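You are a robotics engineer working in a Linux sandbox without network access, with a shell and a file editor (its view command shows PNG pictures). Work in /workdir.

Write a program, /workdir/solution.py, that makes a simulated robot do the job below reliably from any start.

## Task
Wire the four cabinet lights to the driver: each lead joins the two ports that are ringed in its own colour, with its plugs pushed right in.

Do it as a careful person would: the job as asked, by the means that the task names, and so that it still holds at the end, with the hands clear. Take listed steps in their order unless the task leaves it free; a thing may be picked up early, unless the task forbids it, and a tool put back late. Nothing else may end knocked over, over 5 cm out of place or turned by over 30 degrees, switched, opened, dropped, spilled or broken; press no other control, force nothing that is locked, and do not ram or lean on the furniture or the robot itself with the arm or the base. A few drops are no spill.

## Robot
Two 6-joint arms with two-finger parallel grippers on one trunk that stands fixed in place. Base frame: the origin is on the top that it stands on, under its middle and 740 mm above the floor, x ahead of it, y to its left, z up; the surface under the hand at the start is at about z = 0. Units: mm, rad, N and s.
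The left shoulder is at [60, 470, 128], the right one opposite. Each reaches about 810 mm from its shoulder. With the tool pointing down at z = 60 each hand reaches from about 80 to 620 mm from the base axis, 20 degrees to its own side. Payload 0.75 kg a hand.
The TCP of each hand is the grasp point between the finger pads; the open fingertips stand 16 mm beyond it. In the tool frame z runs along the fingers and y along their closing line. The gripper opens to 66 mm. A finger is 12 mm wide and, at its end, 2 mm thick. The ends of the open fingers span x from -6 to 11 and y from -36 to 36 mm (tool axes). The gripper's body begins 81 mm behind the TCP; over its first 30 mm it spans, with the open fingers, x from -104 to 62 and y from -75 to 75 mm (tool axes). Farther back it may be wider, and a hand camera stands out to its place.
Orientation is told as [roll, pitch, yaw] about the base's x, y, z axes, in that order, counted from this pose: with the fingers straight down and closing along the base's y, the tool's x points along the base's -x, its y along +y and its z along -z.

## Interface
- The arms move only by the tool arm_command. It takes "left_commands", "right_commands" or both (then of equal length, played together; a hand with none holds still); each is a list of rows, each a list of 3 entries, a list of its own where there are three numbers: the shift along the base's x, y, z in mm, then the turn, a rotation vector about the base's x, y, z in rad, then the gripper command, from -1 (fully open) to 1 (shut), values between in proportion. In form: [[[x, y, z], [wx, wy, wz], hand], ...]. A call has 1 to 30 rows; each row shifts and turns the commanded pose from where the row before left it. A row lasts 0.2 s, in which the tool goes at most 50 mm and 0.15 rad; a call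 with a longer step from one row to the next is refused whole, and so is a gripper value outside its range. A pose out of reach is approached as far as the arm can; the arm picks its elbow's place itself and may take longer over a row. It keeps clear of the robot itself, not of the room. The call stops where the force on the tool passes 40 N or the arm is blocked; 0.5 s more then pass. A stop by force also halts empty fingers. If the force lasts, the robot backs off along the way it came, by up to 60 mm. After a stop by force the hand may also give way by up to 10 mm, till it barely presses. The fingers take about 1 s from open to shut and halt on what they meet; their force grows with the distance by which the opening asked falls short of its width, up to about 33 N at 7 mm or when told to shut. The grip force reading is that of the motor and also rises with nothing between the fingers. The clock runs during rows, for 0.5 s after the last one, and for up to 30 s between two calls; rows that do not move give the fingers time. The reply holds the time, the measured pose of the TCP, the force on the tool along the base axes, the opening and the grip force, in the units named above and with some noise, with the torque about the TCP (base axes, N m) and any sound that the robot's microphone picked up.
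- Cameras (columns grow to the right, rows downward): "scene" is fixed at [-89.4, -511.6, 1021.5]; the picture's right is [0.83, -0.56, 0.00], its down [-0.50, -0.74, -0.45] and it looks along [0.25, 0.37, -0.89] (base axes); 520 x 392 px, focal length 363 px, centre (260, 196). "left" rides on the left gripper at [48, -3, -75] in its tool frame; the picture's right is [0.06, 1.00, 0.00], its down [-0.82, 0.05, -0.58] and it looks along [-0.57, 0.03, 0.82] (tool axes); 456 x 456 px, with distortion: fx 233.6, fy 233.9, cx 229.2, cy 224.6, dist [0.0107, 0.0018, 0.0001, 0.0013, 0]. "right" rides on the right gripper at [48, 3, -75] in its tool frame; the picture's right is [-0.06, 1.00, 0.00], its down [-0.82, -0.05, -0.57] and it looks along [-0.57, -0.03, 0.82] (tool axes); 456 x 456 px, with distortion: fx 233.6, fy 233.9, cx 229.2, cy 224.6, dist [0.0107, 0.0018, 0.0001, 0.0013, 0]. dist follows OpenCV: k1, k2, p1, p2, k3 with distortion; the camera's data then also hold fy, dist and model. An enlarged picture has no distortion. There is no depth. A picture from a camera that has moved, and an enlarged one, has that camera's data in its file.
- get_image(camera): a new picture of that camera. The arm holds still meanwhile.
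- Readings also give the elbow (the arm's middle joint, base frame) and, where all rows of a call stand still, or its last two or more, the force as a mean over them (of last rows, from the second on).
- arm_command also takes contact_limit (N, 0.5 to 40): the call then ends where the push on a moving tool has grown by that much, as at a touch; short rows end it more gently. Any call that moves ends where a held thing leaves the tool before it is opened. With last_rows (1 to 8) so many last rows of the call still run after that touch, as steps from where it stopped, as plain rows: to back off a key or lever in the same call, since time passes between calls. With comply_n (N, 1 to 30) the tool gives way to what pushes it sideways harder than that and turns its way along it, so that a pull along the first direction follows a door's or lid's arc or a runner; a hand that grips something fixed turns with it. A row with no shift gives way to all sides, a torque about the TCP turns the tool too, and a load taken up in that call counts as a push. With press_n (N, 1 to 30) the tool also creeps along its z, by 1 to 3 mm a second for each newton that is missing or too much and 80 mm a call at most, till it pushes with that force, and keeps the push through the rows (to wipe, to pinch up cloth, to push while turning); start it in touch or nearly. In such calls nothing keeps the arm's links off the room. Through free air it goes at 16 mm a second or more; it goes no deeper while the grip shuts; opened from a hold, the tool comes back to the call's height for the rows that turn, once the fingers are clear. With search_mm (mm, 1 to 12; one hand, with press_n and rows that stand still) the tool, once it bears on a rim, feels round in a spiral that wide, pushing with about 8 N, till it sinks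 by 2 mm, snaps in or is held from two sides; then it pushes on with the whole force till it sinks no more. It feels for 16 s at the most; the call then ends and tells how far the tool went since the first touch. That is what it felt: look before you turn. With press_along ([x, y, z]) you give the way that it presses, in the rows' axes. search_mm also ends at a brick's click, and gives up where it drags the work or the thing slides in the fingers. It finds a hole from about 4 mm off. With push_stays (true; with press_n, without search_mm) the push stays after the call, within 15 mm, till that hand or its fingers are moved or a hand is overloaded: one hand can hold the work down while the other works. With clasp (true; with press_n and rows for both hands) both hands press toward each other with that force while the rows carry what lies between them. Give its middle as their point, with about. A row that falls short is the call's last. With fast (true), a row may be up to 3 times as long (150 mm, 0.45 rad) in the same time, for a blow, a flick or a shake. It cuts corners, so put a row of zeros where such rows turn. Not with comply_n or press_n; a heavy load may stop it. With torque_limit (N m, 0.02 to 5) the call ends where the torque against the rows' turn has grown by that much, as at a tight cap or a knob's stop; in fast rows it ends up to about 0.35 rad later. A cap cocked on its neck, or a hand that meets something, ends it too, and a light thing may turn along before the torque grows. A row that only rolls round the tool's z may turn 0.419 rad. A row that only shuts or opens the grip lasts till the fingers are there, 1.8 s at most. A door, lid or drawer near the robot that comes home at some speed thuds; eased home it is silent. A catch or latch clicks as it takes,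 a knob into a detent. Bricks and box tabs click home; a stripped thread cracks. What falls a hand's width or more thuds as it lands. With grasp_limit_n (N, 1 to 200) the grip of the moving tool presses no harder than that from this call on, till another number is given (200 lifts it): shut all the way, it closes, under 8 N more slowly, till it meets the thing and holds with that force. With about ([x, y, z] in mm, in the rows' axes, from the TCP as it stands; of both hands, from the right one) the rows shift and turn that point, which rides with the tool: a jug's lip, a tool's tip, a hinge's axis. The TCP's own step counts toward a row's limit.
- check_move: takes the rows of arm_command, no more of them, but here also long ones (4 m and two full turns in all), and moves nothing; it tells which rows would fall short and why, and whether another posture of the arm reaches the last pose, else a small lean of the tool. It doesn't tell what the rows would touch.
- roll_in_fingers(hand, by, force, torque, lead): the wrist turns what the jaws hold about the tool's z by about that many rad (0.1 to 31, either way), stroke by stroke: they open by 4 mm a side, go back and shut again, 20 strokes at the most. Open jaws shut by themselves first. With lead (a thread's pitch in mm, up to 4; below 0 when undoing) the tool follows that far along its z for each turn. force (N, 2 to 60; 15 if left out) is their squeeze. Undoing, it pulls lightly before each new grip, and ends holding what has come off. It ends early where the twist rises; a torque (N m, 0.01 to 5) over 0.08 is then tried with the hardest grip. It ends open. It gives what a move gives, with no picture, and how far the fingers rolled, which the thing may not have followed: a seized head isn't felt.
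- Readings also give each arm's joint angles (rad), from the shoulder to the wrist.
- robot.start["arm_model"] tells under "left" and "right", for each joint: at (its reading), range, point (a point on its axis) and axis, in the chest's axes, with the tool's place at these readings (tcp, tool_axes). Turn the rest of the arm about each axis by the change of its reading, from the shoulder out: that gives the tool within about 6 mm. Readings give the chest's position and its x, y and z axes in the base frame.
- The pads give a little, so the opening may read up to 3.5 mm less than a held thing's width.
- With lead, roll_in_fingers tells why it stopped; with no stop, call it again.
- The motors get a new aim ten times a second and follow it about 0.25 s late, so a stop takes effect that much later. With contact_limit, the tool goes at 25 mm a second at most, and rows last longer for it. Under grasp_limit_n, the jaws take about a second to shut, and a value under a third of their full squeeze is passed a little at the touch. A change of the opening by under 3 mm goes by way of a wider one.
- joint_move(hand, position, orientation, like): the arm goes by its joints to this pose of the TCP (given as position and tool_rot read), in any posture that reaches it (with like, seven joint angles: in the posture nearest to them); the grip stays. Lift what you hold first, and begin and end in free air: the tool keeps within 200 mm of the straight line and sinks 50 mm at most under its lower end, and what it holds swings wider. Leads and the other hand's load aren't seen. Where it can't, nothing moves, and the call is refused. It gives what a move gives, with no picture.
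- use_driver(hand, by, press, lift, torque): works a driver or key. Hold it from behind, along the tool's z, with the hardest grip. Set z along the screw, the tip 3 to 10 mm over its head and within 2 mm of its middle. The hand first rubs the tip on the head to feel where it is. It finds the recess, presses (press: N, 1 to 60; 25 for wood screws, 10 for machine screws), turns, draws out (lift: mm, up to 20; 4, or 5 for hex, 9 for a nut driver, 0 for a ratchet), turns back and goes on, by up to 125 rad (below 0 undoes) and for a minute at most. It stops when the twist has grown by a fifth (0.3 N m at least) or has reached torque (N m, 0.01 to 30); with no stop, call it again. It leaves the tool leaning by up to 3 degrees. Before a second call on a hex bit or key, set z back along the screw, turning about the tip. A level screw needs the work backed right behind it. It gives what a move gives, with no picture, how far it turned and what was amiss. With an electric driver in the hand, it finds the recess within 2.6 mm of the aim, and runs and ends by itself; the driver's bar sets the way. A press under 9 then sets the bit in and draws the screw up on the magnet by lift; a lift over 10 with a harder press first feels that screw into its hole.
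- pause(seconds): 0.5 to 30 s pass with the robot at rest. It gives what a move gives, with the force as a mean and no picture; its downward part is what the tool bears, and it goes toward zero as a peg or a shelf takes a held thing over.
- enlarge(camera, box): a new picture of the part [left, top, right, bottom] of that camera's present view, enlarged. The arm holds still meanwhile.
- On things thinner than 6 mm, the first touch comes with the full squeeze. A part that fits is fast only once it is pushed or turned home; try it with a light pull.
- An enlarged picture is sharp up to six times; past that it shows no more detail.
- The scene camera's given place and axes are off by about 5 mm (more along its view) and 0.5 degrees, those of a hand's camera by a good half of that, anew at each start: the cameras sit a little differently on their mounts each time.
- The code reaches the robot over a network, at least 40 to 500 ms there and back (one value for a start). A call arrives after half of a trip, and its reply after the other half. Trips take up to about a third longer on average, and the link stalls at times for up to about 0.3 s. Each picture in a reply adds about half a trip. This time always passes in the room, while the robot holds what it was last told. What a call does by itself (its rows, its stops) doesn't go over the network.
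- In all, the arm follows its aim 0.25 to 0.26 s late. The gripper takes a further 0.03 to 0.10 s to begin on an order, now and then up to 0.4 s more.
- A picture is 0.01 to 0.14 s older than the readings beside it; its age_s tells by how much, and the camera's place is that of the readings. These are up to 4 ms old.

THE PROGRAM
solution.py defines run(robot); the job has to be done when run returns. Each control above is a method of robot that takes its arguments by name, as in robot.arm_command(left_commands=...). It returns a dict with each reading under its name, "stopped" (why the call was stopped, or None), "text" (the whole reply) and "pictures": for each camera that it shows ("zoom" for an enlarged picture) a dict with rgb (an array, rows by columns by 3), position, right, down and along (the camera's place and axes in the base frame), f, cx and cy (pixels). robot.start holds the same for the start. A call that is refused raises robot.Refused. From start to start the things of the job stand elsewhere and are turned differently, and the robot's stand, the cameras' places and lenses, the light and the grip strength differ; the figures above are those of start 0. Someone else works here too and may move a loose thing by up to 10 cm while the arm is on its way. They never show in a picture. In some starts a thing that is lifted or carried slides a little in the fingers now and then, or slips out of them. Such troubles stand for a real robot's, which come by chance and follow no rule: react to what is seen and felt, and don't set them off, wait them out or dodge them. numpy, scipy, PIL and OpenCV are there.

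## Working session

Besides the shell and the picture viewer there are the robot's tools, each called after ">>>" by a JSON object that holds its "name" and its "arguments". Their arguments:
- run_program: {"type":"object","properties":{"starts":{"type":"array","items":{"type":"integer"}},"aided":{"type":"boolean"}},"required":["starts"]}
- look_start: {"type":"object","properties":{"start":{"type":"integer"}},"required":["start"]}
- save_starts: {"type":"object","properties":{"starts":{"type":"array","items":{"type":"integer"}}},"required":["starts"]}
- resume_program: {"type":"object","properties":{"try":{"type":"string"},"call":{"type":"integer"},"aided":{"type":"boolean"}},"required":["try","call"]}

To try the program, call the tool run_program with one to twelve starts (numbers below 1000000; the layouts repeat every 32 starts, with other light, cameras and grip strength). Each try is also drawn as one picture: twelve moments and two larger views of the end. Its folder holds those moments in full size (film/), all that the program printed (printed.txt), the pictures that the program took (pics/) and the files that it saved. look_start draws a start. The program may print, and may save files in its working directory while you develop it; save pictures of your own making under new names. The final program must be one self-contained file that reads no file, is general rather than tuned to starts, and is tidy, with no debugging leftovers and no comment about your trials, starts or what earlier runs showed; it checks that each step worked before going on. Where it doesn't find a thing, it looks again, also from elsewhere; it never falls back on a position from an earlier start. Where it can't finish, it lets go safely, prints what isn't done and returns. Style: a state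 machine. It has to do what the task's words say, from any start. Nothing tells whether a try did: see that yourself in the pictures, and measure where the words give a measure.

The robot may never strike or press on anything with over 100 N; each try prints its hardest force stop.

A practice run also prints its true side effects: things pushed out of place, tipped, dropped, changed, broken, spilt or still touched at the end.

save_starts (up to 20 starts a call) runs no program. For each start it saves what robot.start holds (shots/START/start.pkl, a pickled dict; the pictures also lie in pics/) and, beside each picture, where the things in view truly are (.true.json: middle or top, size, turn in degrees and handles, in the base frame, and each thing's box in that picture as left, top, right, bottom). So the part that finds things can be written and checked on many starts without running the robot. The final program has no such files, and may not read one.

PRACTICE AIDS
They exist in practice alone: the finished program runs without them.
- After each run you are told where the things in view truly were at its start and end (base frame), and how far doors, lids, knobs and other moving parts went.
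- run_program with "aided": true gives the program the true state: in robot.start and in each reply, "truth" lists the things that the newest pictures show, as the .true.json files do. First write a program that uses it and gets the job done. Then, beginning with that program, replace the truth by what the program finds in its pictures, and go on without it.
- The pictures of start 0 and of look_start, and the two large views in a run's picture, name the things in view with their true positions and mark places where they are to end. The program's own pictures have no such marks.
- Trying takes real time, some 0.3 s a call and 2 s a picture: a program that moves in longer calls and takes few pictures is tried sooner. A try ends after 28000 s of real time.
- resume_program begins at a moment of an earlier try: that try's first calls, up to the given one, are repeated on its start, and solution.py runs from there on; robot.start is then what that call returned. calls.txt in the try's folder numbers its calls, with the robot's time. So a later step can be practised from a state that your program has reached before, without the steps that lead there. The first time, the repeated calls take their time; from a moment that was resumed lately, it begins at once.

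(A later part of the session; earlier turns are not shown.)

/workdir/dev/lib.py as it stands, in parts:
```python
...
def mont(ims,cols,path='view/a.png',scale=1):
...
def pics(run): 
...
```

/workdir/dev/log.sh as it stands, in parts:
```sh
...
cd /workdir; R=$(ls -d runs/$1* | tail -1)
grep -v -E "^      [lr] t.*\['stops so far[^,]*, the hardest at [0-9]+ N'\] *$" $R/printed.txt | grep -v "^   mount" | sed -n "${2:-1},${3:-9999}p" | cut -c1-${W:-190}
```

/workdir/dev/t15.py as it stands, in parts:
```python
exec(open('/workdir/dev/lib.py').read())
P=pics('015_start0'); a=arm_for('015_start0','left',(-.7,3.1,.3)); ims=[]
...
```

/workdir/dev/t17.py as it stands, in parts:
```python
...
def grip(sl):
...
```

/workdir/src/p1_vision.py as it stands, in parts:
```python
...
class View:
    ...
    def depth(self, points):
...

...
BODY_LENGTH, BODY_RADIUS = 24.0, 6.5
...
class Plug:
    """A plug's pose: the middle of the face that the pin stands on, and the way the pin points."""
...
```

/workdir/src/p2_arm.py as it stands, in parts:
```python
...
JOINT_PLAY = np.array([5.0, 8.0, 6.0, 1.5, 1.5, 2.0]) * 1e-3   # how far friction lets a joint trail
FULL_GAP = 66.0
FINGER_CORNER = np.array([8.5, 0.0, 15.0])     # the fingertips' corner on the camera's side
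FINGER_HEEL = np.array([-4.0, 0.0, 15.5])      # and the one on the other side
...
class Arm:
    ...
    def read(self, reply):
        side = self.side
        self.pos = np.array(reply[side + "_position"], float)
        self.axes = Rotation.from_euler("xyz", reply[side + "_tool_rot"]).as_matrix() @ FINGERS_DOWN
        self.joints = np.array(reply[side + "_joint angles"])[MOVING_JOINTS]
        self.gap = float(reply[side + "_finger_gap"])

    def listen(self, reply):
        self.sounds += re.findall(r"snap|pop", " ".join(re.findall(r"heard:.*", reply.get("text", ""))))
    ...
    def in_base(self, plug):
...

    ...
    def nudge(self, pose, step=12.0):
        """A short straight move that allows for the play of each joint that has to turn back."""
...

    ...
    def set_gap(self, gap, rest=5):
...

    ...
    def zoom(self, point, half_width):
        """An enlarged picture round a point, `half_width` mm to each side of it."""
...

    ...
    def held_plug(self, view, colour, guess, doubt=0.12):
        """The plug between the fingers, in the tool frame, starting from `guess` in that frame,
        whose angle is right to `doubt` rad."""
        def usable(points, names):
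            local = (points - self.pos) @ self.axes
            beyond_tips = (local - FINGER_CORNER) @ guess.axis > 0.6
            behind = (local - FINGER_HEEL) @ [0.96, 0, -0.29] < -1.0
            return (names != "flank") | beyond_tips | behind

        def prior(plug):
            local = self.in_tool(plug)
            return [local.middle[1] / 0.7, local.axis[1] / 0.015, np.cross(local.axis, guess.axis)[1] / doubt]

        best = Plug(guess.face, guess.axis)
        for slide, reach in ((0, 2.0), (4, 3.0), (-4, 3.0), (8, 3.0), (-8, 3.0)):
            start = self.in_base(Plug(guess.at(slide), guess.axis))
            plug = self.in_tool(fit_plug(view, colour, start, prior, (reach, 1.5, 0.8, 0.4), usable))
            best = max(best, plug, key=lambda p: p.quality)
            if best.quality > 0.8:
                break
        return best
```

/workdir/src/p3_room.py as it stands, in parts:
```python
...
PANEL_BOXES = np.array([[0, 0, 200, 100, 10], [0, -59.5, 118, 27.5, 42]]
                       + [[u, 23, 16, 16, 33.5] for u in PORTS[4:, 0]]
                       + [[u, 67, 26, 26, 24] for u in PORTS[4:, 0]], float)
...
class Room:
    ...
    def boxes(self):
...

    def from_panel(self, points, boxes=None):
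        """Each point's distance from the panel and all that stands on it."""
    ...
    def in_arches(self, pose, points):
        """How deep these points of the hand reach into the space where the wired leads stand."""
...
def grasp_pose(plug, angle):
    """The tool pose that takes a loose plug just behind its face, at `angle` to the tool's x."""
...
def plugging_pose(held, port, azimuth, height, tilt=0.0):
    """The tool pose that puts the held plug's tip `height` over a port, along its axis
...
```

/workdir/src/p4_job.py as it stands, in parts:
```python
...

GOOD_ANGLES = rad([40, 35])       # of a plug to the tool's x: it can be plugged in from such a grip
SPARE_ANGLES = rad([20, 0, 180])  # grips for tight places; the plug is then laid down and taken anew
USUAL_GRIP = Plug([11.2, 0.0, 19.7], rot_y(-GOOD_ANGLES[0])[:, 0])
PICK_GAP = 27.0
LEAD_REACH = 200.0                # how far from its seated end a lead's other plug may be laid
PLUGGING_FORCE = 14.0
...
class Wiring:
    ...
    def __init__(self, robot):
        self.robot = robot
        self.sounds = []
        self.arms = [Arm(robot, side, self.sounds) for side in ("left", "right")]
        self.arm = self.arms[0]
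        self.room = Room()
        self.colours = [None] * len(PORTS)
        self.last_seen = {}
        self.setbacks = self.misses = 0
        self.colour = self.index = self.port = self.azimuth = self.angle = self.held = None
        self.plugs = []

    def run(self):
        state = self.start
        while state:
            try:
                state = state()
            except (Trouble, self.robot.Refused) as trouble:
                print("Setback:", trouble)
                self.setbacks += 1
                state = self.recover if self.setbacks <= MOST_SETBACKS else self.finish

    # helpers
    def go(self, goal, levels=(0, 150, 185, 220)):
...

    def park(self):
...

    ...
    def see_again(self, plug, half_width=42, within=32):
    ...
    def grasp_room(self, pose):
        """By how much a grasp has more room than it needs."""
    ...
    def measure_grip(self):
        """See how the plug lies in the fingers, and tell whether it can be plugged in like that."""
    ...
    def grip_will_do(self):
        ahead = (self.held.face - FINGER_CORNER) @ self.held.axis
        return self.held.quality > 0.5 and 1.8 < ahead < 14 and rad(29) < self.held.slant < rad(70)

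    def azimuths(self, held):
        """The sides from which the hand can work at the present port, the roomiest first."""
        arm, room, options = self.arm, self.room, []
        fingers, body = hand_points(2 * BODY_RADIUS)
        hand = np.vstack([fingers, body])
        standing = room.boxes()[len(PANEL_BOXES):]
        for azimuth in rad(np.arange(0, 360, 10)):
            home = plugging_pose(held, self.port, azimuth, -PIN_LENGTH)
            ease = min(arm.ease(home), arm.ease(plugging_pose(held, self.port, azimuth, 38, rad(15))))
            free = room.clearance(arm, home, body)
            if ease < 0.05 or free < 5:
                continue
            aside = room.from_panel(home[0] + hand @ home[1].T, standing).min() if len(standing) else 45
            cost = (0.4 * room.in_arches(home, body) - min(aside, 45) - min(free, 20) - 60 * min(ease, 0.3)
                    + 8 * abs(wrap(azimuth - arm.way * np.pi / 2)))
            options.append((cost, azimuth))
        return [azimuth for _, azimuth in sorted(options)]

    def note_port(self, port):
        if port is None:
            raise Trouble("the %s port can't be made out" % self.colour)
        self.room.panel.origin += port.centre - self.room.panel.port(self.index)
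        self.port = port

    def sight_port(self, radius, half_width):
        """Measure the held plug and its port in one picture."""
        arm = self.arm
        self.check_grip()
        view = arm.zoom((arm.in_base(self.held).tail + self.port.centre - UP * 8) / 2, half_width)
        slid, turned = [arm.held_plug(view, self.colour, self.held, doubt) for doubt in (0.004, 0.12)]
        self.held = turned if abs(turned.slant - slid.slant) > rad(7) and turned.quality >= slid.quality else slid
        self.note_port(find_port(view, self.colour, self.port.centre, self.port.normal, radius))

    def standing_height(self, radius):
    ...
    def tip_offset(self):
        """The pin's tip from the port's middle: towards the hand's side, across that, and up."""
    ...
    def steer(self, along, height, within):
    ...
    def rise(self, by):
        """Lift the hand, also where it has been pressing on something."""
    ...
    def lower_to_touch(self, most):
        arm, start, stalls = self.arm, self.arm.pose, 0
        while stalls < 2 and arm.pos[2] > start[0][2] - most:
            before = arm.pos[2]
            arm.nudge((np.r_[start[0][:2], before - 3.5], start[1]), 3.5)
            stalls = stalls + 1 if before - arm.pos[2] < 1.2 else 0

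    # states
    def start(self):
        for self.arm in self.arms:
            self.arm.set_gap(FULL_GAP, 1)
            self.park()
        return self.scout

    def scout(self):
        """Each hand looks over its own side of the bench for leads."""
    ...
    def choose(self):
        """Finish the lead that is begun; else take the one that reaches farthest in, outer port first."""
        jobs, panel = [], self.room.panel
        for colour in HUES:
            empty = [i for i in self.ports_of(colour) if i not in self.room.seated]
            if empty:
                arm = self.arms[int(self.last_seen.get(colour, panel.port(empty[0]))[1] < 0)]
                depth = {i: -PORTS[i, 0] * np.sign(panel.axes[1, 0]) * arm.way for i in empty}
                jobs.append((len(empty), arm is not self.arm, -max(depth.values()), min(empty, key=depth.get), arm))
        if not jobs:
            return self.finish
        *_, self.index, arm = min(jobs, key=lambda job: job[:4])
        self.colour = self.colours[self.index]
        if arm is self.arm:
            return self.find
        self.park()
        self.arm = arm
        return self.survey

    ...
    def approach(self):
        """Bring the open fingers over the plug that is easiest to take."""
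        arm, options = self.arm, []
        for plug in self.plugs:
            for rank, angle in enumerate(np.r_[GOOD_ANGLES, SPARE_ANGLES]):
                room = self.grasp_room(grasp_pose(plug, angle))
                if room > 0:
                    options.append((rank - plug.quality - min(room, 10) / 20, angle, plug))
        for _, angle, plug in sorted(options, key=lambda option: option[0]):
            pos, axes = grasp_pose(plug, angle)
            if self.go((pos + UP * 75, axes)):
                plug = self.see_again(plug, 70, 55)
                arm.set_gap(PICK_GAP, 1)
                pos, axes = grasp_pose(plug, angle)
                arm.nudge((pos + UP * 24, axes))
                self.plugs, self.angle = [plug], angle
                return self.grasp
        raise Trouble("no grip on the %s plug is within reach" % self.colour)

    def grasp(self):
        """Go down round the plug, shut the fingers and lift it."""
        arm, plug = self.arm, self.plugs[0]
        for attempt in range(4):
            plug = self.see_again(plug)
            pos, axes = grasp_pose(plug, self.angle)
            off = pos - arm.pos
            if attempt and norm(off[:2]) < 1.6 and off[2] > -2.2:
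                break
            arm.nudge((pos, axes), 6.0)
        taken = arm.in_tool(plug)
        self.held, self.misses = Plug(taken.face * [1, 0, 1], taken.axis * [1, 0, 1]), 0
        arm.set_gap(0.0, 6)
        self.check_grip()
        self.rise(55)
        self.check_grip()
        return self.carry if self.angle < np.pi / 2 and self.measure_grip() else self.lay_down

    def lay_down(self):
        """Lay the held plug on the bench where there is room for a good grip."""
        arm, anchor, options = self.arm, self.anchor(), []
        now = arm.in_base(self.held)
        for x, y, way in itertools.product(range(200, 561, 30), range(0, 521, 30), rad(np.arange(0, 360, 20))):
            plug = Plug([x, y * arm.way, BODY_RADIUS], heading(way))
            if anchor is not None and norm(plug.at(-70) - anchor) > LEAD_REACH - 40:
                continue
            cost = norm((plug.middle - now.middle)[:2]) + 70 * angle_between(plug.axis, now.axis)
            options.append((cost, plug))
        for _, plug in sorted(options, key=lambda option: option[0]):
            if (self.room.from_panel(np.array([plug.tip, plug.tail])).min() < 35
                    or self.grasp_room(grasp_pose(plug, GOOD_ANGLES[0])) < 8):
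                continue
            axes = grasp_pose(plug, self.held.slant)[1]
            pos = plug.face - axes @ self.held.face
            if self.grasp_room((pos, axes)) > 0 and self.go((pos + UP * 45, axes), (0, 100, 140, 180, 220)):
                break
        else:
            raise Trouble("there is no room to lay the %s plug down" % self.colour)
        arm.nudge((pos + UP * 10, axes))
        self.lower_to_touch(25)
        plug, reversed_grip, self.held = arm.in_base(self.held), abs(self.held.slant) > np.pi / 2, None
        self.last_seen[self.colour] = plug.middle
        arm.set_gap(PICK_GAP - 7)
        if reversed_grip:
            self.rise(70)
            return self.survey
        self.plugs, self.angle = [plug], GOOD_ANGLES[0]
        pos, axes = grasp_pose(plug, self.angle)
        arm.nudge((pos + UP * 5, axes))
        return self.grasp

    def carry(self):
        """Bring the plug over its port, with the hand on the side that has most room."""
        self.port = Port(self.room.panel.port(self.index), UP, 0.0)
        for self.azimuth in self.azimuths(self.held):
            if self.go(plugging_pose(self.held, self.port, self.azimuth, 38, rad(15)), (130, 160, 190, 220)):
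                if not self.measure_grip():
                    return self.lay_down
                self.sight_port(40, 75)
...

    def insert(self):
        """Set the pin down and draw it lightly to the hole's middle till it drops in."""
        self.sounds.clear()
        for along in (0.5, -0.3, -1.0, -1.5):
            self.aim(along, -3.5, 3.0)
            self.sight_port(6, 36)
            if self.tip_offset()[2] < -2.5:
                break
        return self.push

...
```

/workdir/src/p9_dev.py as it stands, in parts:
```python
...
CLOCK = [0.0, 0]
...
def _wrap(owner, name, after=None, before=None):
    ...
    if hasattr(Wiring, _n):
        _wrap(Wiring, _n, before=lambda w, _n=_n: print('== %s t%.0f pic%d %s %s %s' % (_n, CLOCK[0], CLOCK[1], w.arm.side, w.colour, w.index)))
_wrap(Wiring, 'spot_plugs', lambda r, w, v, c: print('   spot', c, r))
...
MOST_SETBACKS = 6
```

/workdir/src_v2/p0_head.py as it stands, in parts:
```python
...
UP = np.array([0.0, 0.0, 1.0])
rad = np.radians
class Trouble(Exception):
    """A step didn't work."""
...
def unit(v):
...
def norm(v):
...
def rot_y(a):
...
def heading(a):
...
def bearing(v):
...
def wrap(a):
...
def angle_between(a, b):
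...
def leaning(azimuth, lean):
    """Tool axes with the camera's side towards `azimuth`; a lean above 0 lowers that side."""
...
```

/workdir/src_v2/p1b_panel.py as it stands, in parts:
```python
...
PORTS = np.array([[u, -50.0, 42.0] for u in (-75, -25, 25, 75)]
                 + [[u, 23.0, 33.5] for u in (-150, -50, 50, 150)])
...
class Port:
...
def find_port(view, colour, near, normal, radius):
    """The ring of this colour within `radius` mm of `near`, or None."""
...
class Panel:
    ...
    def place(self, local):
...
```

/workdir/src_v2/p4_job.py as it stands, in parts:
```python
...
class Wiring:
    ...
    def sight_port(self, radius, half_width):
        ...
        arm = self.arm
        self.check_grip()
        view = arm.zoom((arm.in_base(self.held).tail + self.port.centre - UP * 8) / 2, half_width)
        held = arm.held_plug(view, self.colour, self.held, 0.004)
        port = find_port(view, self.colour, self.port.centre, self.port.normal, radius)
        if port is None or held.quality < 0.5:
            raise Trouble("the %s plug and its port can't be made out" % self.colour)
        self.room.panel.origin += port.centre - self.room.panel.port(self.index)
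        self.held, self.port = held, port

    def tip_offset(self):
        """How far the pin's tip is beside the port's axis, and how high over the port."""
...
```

```bash
cd /workdir; python3 - <<'EOF'
def sub(p,a,b,n=1):
    s=open(p).read(); assert a in s,(p,a); open(p,'w').write(s.replace(a,b) if n==0 else s.replace(a,b,n))
P='src/p2_arm.py'
sub(P,'''        self.gap = float(reply[side + "_finger_gap"])
''','''        self.gap = float(reply[side + "_finger_gap"])
        self.upward_force = float(reply[side + "_force"][2])
''')
sub(P,'''FULL_GAP = 66.0
''','''STIFFNESS = 3.5     # N for each mm that the command lies beyond what the hand rests on
FULL_GAP = 66.0
''')
sub(P,'''            best = max(best, plug, key=lambda p: p.quality)
            if best.quality > 0.8:
                break
''','''            if plug.quality > best.quality + 0.2 * (slide != 0):
                best = plug
            if best.quality > 0.8:
                break
''')
J='src/p4_job.py'
s=open(J).read()
a=s.index("GOOD_ANGLES ="); b=s.index("PICK_GAP =")
s=s[:a]+'''# A plug is held at a slant to the tool's x, so that the hand stands beside it at the port.
SLANTS = rad([40, 35, 30, 24])    # from the best down
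LEAST_SLANT = rad(17)
SPARE_SLANTS = rad([12, 0, 180])  # for tight places; the plug is then laid down and taken anew
USUAL_GRIP = Plug([10.5, 0.0, 20.5], rot_y(-SLANTS[0])[:, 0])
'''+s[b:]
open(J,'w').write(s)
sub(J,'''        state = self.start
        while state:
            try:
                state = state()
            except (Trouble, self.robot.Refused) as trouble:
                print("Setback:", trouble)
                self.setbacks += 1
                state = self.recover if self.setbacks <= MOST_SETBACKS else self.finish
''','''        state = self.start
        while state:
            try:
                state = state()
            except (Trouble, self.robot.Refused) as trouble:
                print("Setback:", trouble)
                self.setbacks += 1
                state = self.recover if self.setbacks <= MOST_SETBACKS else self.finish
''')
sub(J,'''        for self.arm in self.arms:
            self.park()
        missing''','''        for self.arm in self.arms:
            try:
                self.park()
            except (Trouble, self.robot.Refused) as trouble:
                print("Not at rest:", trouble)
        missing''')
sub(J,"1.8 < ahead < 14 and rad(29) < self.held.slant < rad(70)","1.8 < ahead < 14 and LEAST_SLANT < self.held.slant < rad(70)")
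sub(J,'''        slid, turned = [arm.held_plug(view, self.colour, self.held, doubt) for doubt in (0.004, 0.12)]
        self.held = turned if abs(turned.slant - slid.slant) > rad(7) and turned.quality >= slid.quality else slid
        self.note_port(find_port(view, self.colour, self.port.centre, self.port.normal, radius))
''','''        held = arm.held_plug(view, self.colour, self.held, 0.004)
        if held.quality > 0.6:
            self.held = held
        port = find_port(view, self.colour, self.port.centre, self.port.normal, radius)
        if port:
            self.note_port(port)
        return port is not None
''')
sub(J,'''        if port is None:
            raise Trouble("the %s port can't be made out" % self.colour)
        self.room''','''        self.room''')
sub(J,'''"""Finish the lead that is begun; else take the one that reaches farthest in, outer port first."""''',
 '''"""Finish the lead that is begun; else take the one that reaches least far in. Its inner
        port comes first: the other plug then lies towards the outer one, and the lead isn't twisted."""''')
sub(J,"-max(depth.values()), min(empty, key=depth.get), arm))","max(depth.values()), max(empty, key=depth.get), arm))")
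sub(J,'''            for rank, angle in enumerate(np.r_[GOOD_ANGLES, SPARE_ANGLES]):
                room = self.grasp_room(grasp_pose(plug, angle))
                if room > 0:
''','''            for rank, angle in enumerate(np.r_[SLANTS, SPARE_SLANTS]):
                room = self.grasp_room(grasp_pose(plug, angle))
                on_arch = self.anchor() is not None and rad(27) < angle - plug.dip < np.pi / 2
                if room > 0 and not on_arch:
''')
sub(J,'''        arm, plug = self.arm, self.plugs[0]
        for attempt in range(4):
            plug = self.see_again(plug)
            pos, axes = grasp_pose(plug, self.angle)
            off = pos - arm.pos
            if attempt and norm(off[:2]) < 1.6 and off[2] > -2.2:
                break
            arm.nudge((pos, axes), 6.0)
''','''        arm, plug = self.arm, self.plugs[0]
        touch = min(max(arm.upward_force, 2.0), 8.0) + 5.0
        for attempt in range(5):
            plug = self.see_again(plug)
            pos, axes = grasp_pose(plug, self.angle)
            pos[2] = max(pos[2], arm.pos[2] + (arm.upward_force - touch) / STIFFNESS) if attempt else pos[2] + 3.5
            off = pos - arm.pos
            if attempt and norm(off[:2]) < 1.6 and abs(off[2]) < 1.3:
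                break
            arm.nudge((pos, axes), 6.0)
''')
sub(J,'''        arm, start, stalls = self.arm, self.arm.pose, 0
        while stalls < 2 and arm.pos[2] > start[0][2] - most:
            before = arm.pos[2]
            arm.nudge((np.r_[start[0][:2], before - 3.5], start[1]), 3.5)
            stalls = stalls + 1 if before - arm.pos[2] < 1.2 else 0
''','''        arm, (pos, axes) = self.arm, self.arm.pose
        touch = min(max(arm.upward_force, 2.0), 8.0) + 5.0
        for _ in range(int(most / 3)):
            if arm.upward_force < touch:
                arm.nudge((np.r_[pos[:2], arm.pos[2] - 3.0], axes), 3.0)
''')
s=open(J).read(); a=s.index("    def lay_down"); b=s.index("    def insert")
s=s[:a]+'''    def lay_down(self):
        """Lay the held plug on the bench where there is room for a better grip."""
        arm, anchor, options = self.arm, self.anchor(), []
        now = arm.in_base(self.held)
        self.angle = SLANTS[0] if anchor is None else SLANTS[2]
        for x, y, way in itertools.product(range(80, 561, 30), range(0, 521, 30), rad(np.arange(0, 360, 20))):
            plug = Plug([x, y * arm.way, BODY_RADIUS], heading(way))
            cost = norm((plug.middle - now.middle)[:2])
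            if anchor is None:
                options.append((cost + 70 * angle_between(plug.axis, now.axis), plug))
            elif norm(plug.tail - anchor) < LEAD_REACH:
                outward = angle_between(plug.axis, (plug.tail - anchor) * [1, 1, 0])
                options.append((cost + 100 * abs(outward - rad(25)), plug))
        for _, plug in sorted(options, key=lambda option: option[0]):
            if (self.room.from_panel(np.array([plug.tip, plug.tail])).min() < 20
                    or self.grasp_room(grasp_pose(plug, self.angle)) < 8):
                continue
            axes = grasp_pose(plug, self.held.slant)[1]
            pos = plug.face - axes @ self.held.face
            if self.grasp_room((pos, axes)) > 0 and self.go((pos + UP * 45, axes), (0, 100, 140, 180, 220)):
                break
        else:
            raise Trouble("there is no room to lay the %s plug down" % self.colour)
        arm.nudge((pos + UP * 12, axes))
        self.lower_to_touch(30)
        plug, reversed_grip, self.held = arm.in_base(self.held), abs(self.held.slant) > np.pi / 2, None
        self.last_seen[self.colour] = plug.middle
        arm.set_gap(PICK_GAP - 8)
        if reversed_grip:
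            self.rise(70)
            return self.survey
        self.plugs = [plug]
        pos, axes = grasp_pose(plug, self.angle)
        arm.nudge((pos + UP * 6, axes))
        return self.grasp

    def carry(self):
        """Bring the plug over its port, with the hand on the side that has most room. A lead's
        first plug comes in low from the arm's side, so that the other one trails on the free bench."""
        arm, panel = self.arm, self.room.panel
        self.port = Port(panel.port(self.index), UP, 0.0)
        for self.azimuth in self.azimuths(self.held):
            pos, axes = plugging_pose(self.held, self.port, self.azimuth, 38, self.view_tilt())
            if self.anchor() is None and not self.misses:
                outward = panel.axes[:, 0] * np.sign(panel.axes[1, 0]) * arm.way
                back = panel.axes[:, 1] * (0.35 if PORTS[self.index, 1] > 0 else 0.8)
                self.go((pos + 170 * unit((outward - back) * [1, 1, 0]) + UP * 20, axes), (100, 130, 160))
            if self.go((pos, axes), (100, 130, 160, 190, 220)):
                if not self.measure_grip():
                    return self.lay_down
                if not self.sight_port(40, 75):
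                    raise Trouble("the %s port can't be made out" % self.colour)
                return self.align
        raise Trouble("the %s port is out of reach" % self.colour)

    def view_tilt(self):
        return max(rad(50) - self.held.slant, 0.0)

    def align(self):
        """Steer the pin over the hole by what the camera sees. A push makes the tip
        creep away from the hand, so it is set a little to the hand's side."""
        self.steer(0.5, 18, 2.0)
        if not self.sight_port(12, 42):
            raise Trouble("the %s port can't be made out" % self.colour)
        for _ in range(3):
            if not self.grip_will_do():
                self.rise(50)
                return self.lay_down
            self.steer(0.5, 3.5, 0.8)
            self.sight_port(6, 36)
            if norm(self.tip_offset()[:2] - [0.5, 0]) < 1.3:
                break
        return self.insert

'''+s[b:]
open(J,'w').write(s)
sub(J,'''            cost = (0.4 * room.in_arches(home, body) - min(aside, 45) - min(free, 20) - 60 * min(ease, 0.3)
                    + 8 * abs(wrap(azimuth - arm.way * np.pi / 2)))
''','''            cost = (0.4 * room.in_arches(home, body) - min(aside, 35) - min(free, 20) - 60 * min(ease, 0.25)
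                    + 15 * abs(wrap(azimuth - wanted)))
''')
sub(J,'''        standing = room.boxes()[len(PANEL_BOXES):]
''','''        standing, anchor = room.boxes()[len(PANEL_BOXES):], self.anchor()
        wanted = arm.way * np.pi / 2 if anchor is None else bearing(self.port.centre - anchor)
''')
sub(J,"LEAD_REACH = 200.0  ","LEAD_REACH = 215.0  ")
s=open('src/p9_dev.py').read()
s+='''
def _spy(w, *a):
    other = w.arms[1 - w.arms.index(w.arm)]
    if w.room.panel is None: return
    if not getattr(other, 'spying', False):
        keep, held, w.arm, w.held = w.arm, w.held, other, None
        other.spying = w.go((np.array([w.room.panel.origin[0], 260.0 * other.way, 260.0]), leaning(other.way * np.pi / 2, rad(15))), (260,))
        w.arm, w.held = keep, held
    w.arm.spying = False
    v = other.zoom(w.room.panel.place([0, 0, 70]) + [0, 110 * w.arm.way, 0], 250); print('   spy pic%d' % CLOCK[1])
SPY = True
if SPY:
    for _n in ('find', 'grasp', 'align', 'release'): _wrap(Wiring, _n, before=_spy)
'''
open('src/p9_dev.py','w').write(s)
EOF
cat > dev/spy.py <<'EOF'
exec(open('/workdir/dev/lib.py').read())
# spy.py run cols scale [first last]
run=sys.argv[1]; P=pics(run); R=os.path.dirname(os.path.dirname(P[1])); L=open(R+'/printed.txt').read().split('\n')
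ims=[]
for i,l in enumerate(L):
    if l.startswith('   spy pic'):
        k=int(l[10:]); t=L[i+1].split()
        im=cv2.imread(P[k])[...,::-1].copy(); cv2.putText(im,'%d %s %s'%(k,t[1],' '.join(t[5:])),(4,20),0,0.7,(255,0,255),2); ims.append(im)
if len(sys.argv)>4: ims=ims[int(sys.argv[4]):int(sys.argv[5])]
print(len(ims)); mont(ims,int(sys.argv[2]),scale=float(sys.argv[3]))
EOF
dev/build.sh
```

```text
1450 solution.py
```

>>> {"name": "run_program", "arguments": {"starts": [0,2,7]}}

```text
start 0: the program ran to its end; ended at 555 s after 431 calls; force stops 0; side effects: none; picture: runs/018_start0/film.png
truly, at the start (base frame, mm): red light lead middle [321.0, 550.0, 3.0]; red barrel plug middle [315.0, 446.0, 7.0], turned -53.0 degrees; red barrel plug middle [356.0, 454.0, 7.0], turned -165.0 degrees; yellow light lead middle [242.0, 593.0, 3.0]; yellow barrel plug middle [217.0, 475.0, 6.0], turned -10.0 degrees; yellow barrel plug middle [278.0, 514.0, 6.0], turned 179.0 degrees; green light lead middle [437.0, -457.0, 3.0]; green barrel plug middle [416.0, -356.0, 7.0], turned -170.0 degrees; green barrel plug middle [458.0, -356.0, 7.0], turned -27.0 degrees; blue light lead middle [285.0, -461.0, 3.0]; blue barrel plug middle [239.0, -369.0, 7.0], turned -29.0 degrees; blue barrel plug middle [279.0, -358.0, 7.0], turned 3.0 degrees; cabinet light panel middle [251.0, 49.0, 21.0], turned -108.0 degrees
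truly, at the end (base frame, mm): red light lead middle [249.0, 150.0, 65.0]; red barrel plug middle [207.0, 89.0, 54.0], turned -14.0 degrees; red barrel plug middle [316.0, 185.0, 48.0], turned 24.0 degrees; yellow light lead middle [307.0, 121.0, 63.0]; yellow barrel plug middle [223.0, 137.0, 54.0], turned -66.0 degrees; yellow barrel plug middle [285.0, 90.0, 46.0], turned -79.0 degrees; green light lead middle [239.0, -22.0, 62.0]; green barrel plug middle [253.0, -4.0, 48.0], turned -99.0 degrees; green barrel plug middle [176.0, -6.0, 54.0], turned -106.0 degrees; blue light lead middle [280.0, -16.0, 52.0]; blue barrel plug middle [307.0, -162.0, 8.0], turned -2.0 degrees; blue barrel plug middle [192.0, 42.0, 54.0], turned 150.0 degrees; cabinet light panel middle [251.0, 49.0, 21.0], turned -108.0 degrees
6 az 150 held [10.1 -0.2 18.6] ang 39.4 ahead 3.5 q0.88
    port [194.7  35.   41.3] q0.70 off along -1.1 across -0.0 h -1.9 az 150 held [10.2 -0.2 18.5] ang 39.5 ahead 3.5 q0.88
    port [194.6  34.9  41.3] q0.70 off along -1.3 across -0.0 h -2.0 az 150 held [10.1 -0.2 18.6] ang 39.6 ahead 3.5 q0.88
    port [194.7  35.   41.2] q0.69 off along -1.1 across 0.2 h -1.3 az 150 held [10.1 -0.2 18.5] ang 39.6 ahead 3.5 q0.88
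== push t536 pic165 right blue 2
      r t540 n6 [188.3  38.9  61.2] F [-0.1  7.4  0.1] gap 11.3 q5 1.92 ['the right tool went since the first touch: [-0.3, 0.0, -4.8]', 'heard: snap', 'stopped in row 6 (right hand): it sank and bears again, or is held from two sides; the commanded pose is now t']
   spy pic166
    SEATED blue off along -1.1 across 0.6 h -8.8
== release t540 pic166 right blue 2
      r t545 n4 [175.2  49.4  90.2] F [ 0.1 -7.5  3. ] gap 24.3 q5 2.08 ['right hand out of reach, approached as far as the arm can: row 3 (row 3: joint 2 at its end (1 is at the shoul']
Setback: a move of the right arm ended early
== recover t545 pic166 right blue 2
      r t547 n4 [175.2  46.8  94.2] F [ 0.4  1.  -5. ] gap 24.3 q5 2.11 ['right hand out of reach, approached as far as the arm can: row 3 (row 3: the arm is stretched; short by 11.0 m']
Setback: a move of the right arm ended early
== recover t547 pic166 right blue 2
      r t548 n3 [175.   44.8 105.2] F [ 0.5  1.7 -5.7] gap 24.3 q5 2.12 ['right hand out of reach, approached as far as the arm can: row 2 (row 2: the arm is stretched; short by 13.0 m']
Setback: a move of the right arm ended early
== recover t548 pic166 right blue 2
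      r t549 n3 [175.1  42.9 114.4] F [-0.6  1.9 -6. ] gap 24.3 q5 2.13 ['right hand out of reach, approached as far as the arm can: row 2 (row 2: the arm is stretched; short by 8.0 mm']
Setback: a move of the right arm ended early
== recover t549 pic166 right blue 2
      r t550 n2 [175.2  41.8 121.7] F [ 0.7  0.8 -5.6] gap 24.3 q5 2.14 ['right hand out of reach, approached as far as the arm can: row 2 (row 2: the arm is stretched; short by 8.0 mm']
Setback: a move of the right arm ended early
== recover t550 pic166 right blue 2
      r t551 n1 [174.8  40.9 125.9] F [ 0.5  1.1 -5.6] gap 24.3 q5 2.14 ['right hand out of reach, approached as far as the arm can: row 1 (row 1: the arm is stretched; short by 5.0 mm']
Setback: a move of the right arm ended early
== finish t551 pic166 right blue 2
Not at rest: the right arm has no way to its rest
Not plugged in: blue

start 2: the program ran to its end; ended at 438 s after 1189 calls; force stops 0; side effects: none; picture: runs/018_start2/film.png
truly, at the start (base frame, mm): red light lead middle [443.0, 388.0, 3.0]; red barrel plug middle [490.0, 296.0, 7.0], turned -84.0 degrees; red barrel plug middle [523.0, 323.0, 7.0], turned -129.0 degrees; yellow light lead middle [337.0, 556.0, 3.0]; yellow barrel plug middle [328.0, 453.0, 7.0], turned 176.0 degrees; green light lead middle [468.0, -541.0, 3.0]; green barrel plug middle [447.0, -441.0, 7.0], turned -170.0 degrees; green barrel plug middle [489.0, -441.0, 7.0], turned -27.0 degrees; blue light lead middle [370.0, -556.0, 3.0]; blue barrel plug middle [334.0, -460.0, 7.0], turned -33.0 degrees; blue barrel plug middle [375.0, -453.0, 7.0], turned -6.0 degrees; cabinet light panel middle [340.0, -5.0, 21.0], turned -78.0 degrees
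truly, at the end (base frame, mm): red light lead middle [335.0, 97.0, 44.0]; red barrel plug middle [283.0, 8.0, 54.0], turned 37.0 degrees; red barrel plug middle [475.0, 167.0, 8.0], turned -66.0 degrees; yellow light lead middle [380.0, 43.0, 58.0]; yellow barrel plug middle [269.0, 52.0, 53.0], turned -69.0 degrees; yellow barrel plug middle [349.0, 48.0, 47.0], turned -115.0 degrees; green light lead middle [468.0, -541.0, 3.0]; green barrel plug middle [447.0, -441.0, 7.0], turned -170.0 degrees; green barrel plug middle [489.0, -441.0, 7.0], turned -27.0 degrees; blue light lead middle [370.0, -556.0, 3.0]; blue barrel plug middle [334.0, -460.0, 7.0], turned -33.0 degrees; blue barrel plug middle [375.0, -453.0, 7.0], turned -6.0 degrees; cabinet light panel middle [341.0, -5.0, 21.0], turned -78.0 degrees
 red 1
    port [275.2   4.8  39.3] q0.81 off along -0.1 across 0.6 h 19.9 az 210 held [11.4  0.1 19.6] ang 38.0 ahead 5.1 q0.84
    port [275.5   5.   39.1] q0.76 off along 1.2 across -0.6 h 5.4 az 210 held [11.4  0.1 19.5] ang 37.9 ahead 5.1 q0.88
== insert t203 pic66 left red 1
    port [275.7   5.   38.8] q0.70 off along 1.9 across -0.8 h -1.0 az 210 held [11.4  0.1 19.5] ang 37.9 ahead 5.1 q0.85
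    port [275.5   4.8  38.9] q0.70 off along 1.7 across -0.6 h -1.2 az 210 held [11.4  0.1 19.5] ang 37.9 ahead 5.0 q0.85
    port [275.5   4.9  38.8] q0.67 off along 1.4 across -0.2 h -1.2 az 210 held [11.4  0.1 19.5] ang 37.9 ahead 5.0 q0.86
    port [275.6   5.   39. ] q0.61 off along -1.4 across -0.1 h -4.7 az 210 held [11.4  0.1 19.4] ang 38.0 ahead 5.0 q0.74
== push t209 pic70 left red 1
      l t213 n6 [270.7   0.6  59.2] F [-0.6  8.3 -2.2] gap 11.5 q5 1.68 ['the left tool went since the first touch: [0.1, 0.0, -5.3]', 'heard: snap', 'stopped in row 6 (left hand): it sank and bears again, or is held from two sides; the commanded pose is now th']
   spy pic71
    SEATED red off along -1.3 across 0.5 h -10.4
== release t213 pic71 left red 1
    height_in_port -0.5
== survey t220 pic72 left red 1
   panel (array([335.8, -20.9,   7.4]), -79, 'yrbgrygb')
== choose t225 pic73 left red 1
   spy pic74
== find t225 pic74 left red 4
   mount [array([-1.9,  1.6, -3.2])] 5
   spot red [Plug([488.2 157.4   2.9] brg 27 dip 11 q0.88)]
== approach t228 pic76 left red 4
      l t239 n9 [501.  198.4 205.8] F [-6.8  5.9 -5.8] gap 65.9 q5 2.21 ['stopped in row 9 (left hand): the arm was blocked; the commanded pose is now the measured one']
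Setback: a move of the left arm ended early
== recover t239 pic76 left red 4
== survey t239 pic76 left red 4
Setback: the left arm has no place to look from
== recover t240 pic76 left red 4
== survey t240 pic76 left red 4
Setback: the left arm has no place to look from
== recover t272 pic76 left red 4
== survey t272 pic76 left red 4
Setback: the left arm has no place to look from
== recover t304 pic76 left red 4
== survey t304 pic76 left red 4
Setback: the left arm has no place to look from
== recover t336 pic76 left red 4
== survey t336 pic76 left red 4
Setback: the left arm has no place to look from
== recover t369 pic76 left red 4
== survey t369 pic76 left red 4
Setback: the left arm has no place to look from
== finish t402 pic76 left red 4
Not at rest: the left arm has no way to its rest
Not plugged in: blue, green, red, green, blue

start 7: the program ran to its end; ended at 612 s after 523 calls; force stops 0; side effects: none; picture: runs/018_start7/film.png
truly, at the start (base frame, mm): red light lead middle [506.0, 511.0, 3.0]; red barrel plug middle [439.0, 433.0, 7.0], turned -153.0 degrees; red barrel plug middle [475.0, 413.0, 7.0], turned 162.0 degrees; yellow light lead middle [341.0, 494.0, 3.0]; yellow barrel plug middle [317.0, 394.0, 7.0], turned -12.0 degrees; yellow barrel plug middle [359.0, 393.0, 7.0], turned -169.0 degrees; green light lead middle [444.0, -511.0, 3.0]; green barrel plug middle [423.0, -411.0, 7.0], turned -170.0 degrees; green barrel plug middle [465.0, -410.0, 7.0], turned -27.0 degrees; blue light lead middle [311.0, -540.0, 3.0]; blue barrel plug middle [291.0, -439.0, 7.0], turned -45.0 degrees; blue barrel plug middle [333.0, -439.0, 7.0], turned -13.0 degrees; cabinet light panel middle [334.0, 26.0, 21.0],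 turned -92.0 degrees
truly, at the end (base frame, mm): red light lead middle [318.0, 117.0, 68.0]; red barrel plug middle [280.0, 53.0, 54.0], turned 8.0 degrees; red barrel plug middle [358.0, 175.0, 47.0], turned 20.0 degrees; yellow light lead middle [361.0, 81.0, 59.0]; yellow barrel plug middle [354.0, 75.0, 47.0], turned -96.0 degrees; yellow barrel plug middle [282.0, 102.0, 55.0], turned 123.0 degrees; green light lead middle [357.0, -77.0, 87.0]; green barrel plug middle [351.0, -25.0, 46.0], turned -89.0 degrees; green barrel plug middle [277.0, -48.0, 55.0], turned 57.0 degrees; blue light lead middle [361.0, -35.0, 95.0]; blue barrel plug middle [347.0, -126.0, 47.0], turned -54.0 degrees; blue barrel plug middle [279.0, 3.0, 54.0], turned 176.0 degrees; folded green work t-shirt middle [242.0, 768.0, 29.0], turned -89.0 degrees; cabinet light panel middle [334.0, 26.0, 21.0], turned -92.0 degrees; folded green work t-shirt middle [249.0, 771.0, 9.0], turned -91.0 degrees
is now t']
   spy pic172
    SEATED blue off along -1.8 across -0.5 h -11.0
== release t526 pic172 right blue 2
    height_in_port -0.5
== survey t532 pic173 right blue 2
   panel (array([330.9,  21.3,  -5.5]), -90, 'yrbgrygb')
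== choose t538 pic174 right blue 2
   spy pic175
== find t538 pic175 right blue 7
   mount [array([-0.7,  0.9, -2.5])] 4
   spot blue [Plug([ 248.3 -203.4   -5.3] brg -135 dip 14 q1.00)]
== approach t541 pic177 right blue 7
   again Plug([ 245.  -199.     1.2] brg -135 dip 15 q1.00) tool [ 258.  -189.8   91.2]
   spy pic179
    angle 40
== grasp t549 pic179 right blue 7
   again Plug([ 244.2 -198.5    5. ] brg -135 dip 11 q0.98) tool [ 257.5 -187.3   35.1]
   again Plug([ 243.8 -199.2    3.4] brg -135 dip 16 q0.88) tool [ 256.5 -186.5   19.1]
   grip held [ 9.  -0.1 20.1] ang 43.6 ahead 3.9 q0.79 True
== carry t556 pic182 right blue 7
   grip held [ 9.5 -0.1 19. ] ang 43.8 ahead 3.5 q0.84 True
    port [ 345.8 -128.4   31.2] q1.00 off along 1.2 across 9.5 h 49.1 az 300 held [ 9.8 -0.2 17.9] ang 43.8 ahead 3.0 q0.79
   spy pic185
== align t563 pic185 right blue 7
    port [ 343.5 -128.    31.5] q0.78 off along 0.2 across -2.2 h 15.9 az 300 held [ 9.2 -0.2 19.7] ang 43.8 ahead 3.8 q0.75
    port [ 343.  -128.    31.6] q0.65 off along 0.1 across -2.2 h 2.3 az 300 held [ 9.2 -0.  19.8] ang 43.8 ahead 3.8 q0.85
    port [ 342.8 -128.    31.4] q0.69 off along 0.2 across -3.3 h 4.4 az 300 held [ 9.1 -0.2 20. ] ang 43.8 ahead 3.9 q0.79
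    port [ 342.8 -127.9   31.8] q0.65 off along 1.3 across -2.8 h 2.5 az 300 held [ 9.2 -0.1 19.8] ang 43.8 ahead 3.8 q0.79
== insert t580 pic189 right blue 7
    port [ 342.9 -127.9   31.5] q0.65 off along 1.6 across -0.3 h -0.4 az 300 held [ 9.3 -0.  19.6] ang 43.8 ahead 3.7 q0.77
    port [ 342.7 -127.8   31.5] q0.63 off along -1.1 across -0.1 h -3.0 az 300 held [ 9.2 -0.  19.8] ang 43.9 ahead 3.8 q0.85
== push t585 pic191 right blue 7
      r t589 n6 [ 347.2 -133.    50.9] F [-6.2 -1.9 -0.7] gap 11.5 q5 1.11 ['the right tool went since the first touch: [0.0, 0.1, -5.8]', 'heard: snap', 'stopped in row 6 (right hand): it sank and bears again, or is held from two sides; the commanded pose is now t']
   spy pic192
    SEATED blue off along -1.7 across 1.9 h -10.3
== release t589 pic192 right blue 7
    height_in_port -0.7
== survey t596 pic193 right blue 7
   panel (array([336.7,  25.6,   4.4]), -90, 'yrbgrygb')
== choose t602 pic194 right blue 7
== finish t602 pic194 right blue 7
All four lights are wired.
```

```bash
cd /workdir; python3 dev/spy.py 018_start7 6 0.58; grep -E "^== (choose|lay_down|recover)|angle|Setback|spot|grip held|SEATED" runs/018_start7/printed.txt | cut -c1-150 | tail -n +9
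```

```text
33
    angle 40
   grip held [10.4  0.1 19.5] ang 40.0 ahead 4.4 q0.88 True
   grip held [11.7 -0.1 18. ] ang 35.0 ahead 4.3 q0.92 True
    SEATED yellow off along -1.4 across -0.9 h -10.5
== choose t104 pic34 left yellow 5
   spot yellow [Plug([330.6 296.8  -2.6] brg 98 dip 4 q1.00)]
    angle 24
   grip held [ 9.3  0.2 16.8] ang 24.4 ahead 1.5 q1.00 False
== lay_down t128 pic45 left yellow 0
    angle 30
   grip held [13.6  0.3 17.4] ang 30.0 ahead 5.7 q1.00 True
   grip held [14.1  0.3 17. ] ang 27.9 ahead 5.9 q0.75 True
    SEATED yellow off along -2.9 across -0.5 h -10.2
== choose t193 pic63 left yellow 0
   spot red [Plug([445.3 420.3   0.9] brg -124 dip 1 q1.00), Plug([481.1 396.5   3.8] brg -123 dip -1 q1.00)]
    angle 40
   grip held [11.   0.1 18.8] ang 37.4 ahead 4.3 q1.00 True
   grip held [11.   0.1 19.1] ang 36.1 ahead 4.5 q1.00 True
    SEATED red off along -1.4 across 0.5 h -10.2
== choose t260 pic87 left red 1
   spot red [Plug([347.6 243.4   0.7] brg 68 dip 19 q1.00)]
    angle 30
   grip held [14.8  0.3 19. ] ang 39.9 ahead 7.4 q0.88 True
   grip held [15.5  0.2 17.7] ang 38.4 ahead 7.1 q0.88 True
    SEATED red off along 1.4 across -1.2 h -9.3
== choose t330 pic112 left red 4
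== choose t340 pic113 right green 6
   spot green [Plug([ 465.  -405.    10.4] brg 92 dip -1 q1.00), Plug([ 422.2 -406.2    4.1] brg 92 dip 3 q1.00)]
    angle 40
   grip held [ 9.5 -0.2 20.9] ang 39.4 ahead 4.5 q0.83 True
   grip held [ 9.2 -0.  21.4] ang 41.0 ahead 4.8 q0.84 True
    SEATED green off along -3.3 across 0.8 h -10.9
== choose t420 pic134 right green 6
   spot green [Plug([ 462.  -253.4    9.8] brg -80 dip -2 q0.96)]
    angle 24
   grip held [13.   0.  16.8] ang 25.1 ahead 4.8 q0.88 True
   grip held [13.  -0.2 17.1] ang 25.1 ahead 4.9 q0.79 True
    SEATED green off along -4.2 across -0.1 h -10.8
== choose t475 pic154 right green 3
   spot blue [Plug([ 335.5 -434.9   -2.1] brg 91 dip 1 q1.00), Plug([ 292.4 -435.9   -2.1] brg 91 dip 0 q1.00)]
    angle 40
   grip held [10.3 -0.2 18.8] ang 39.2 ahead 3.8 q0.88 True
   grip held [10.5 -0.1 18.3] ang 39.1 ahead 3.6 q0.88 True
    SEATED blue off along -1.8 across -0.5 h -11.0
== choose t538 pic174 right blue 2
   spot blue [Plug([ 248.3 -203.4   -5.3] brg -135 dip 14 q1.00)]
    angle 40
   grip held [ 9.  -0.1 20.1] ang 43.6 ahead 3.9 q0.79 True
   grip held [ 9.5 -0.1 19. ] ang 43.8 ahead 3.5 q0.84 True
    SEATED blue off along -1.7 across 1.9 h -10.3
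== choose t602 pic194 right blue 7
```

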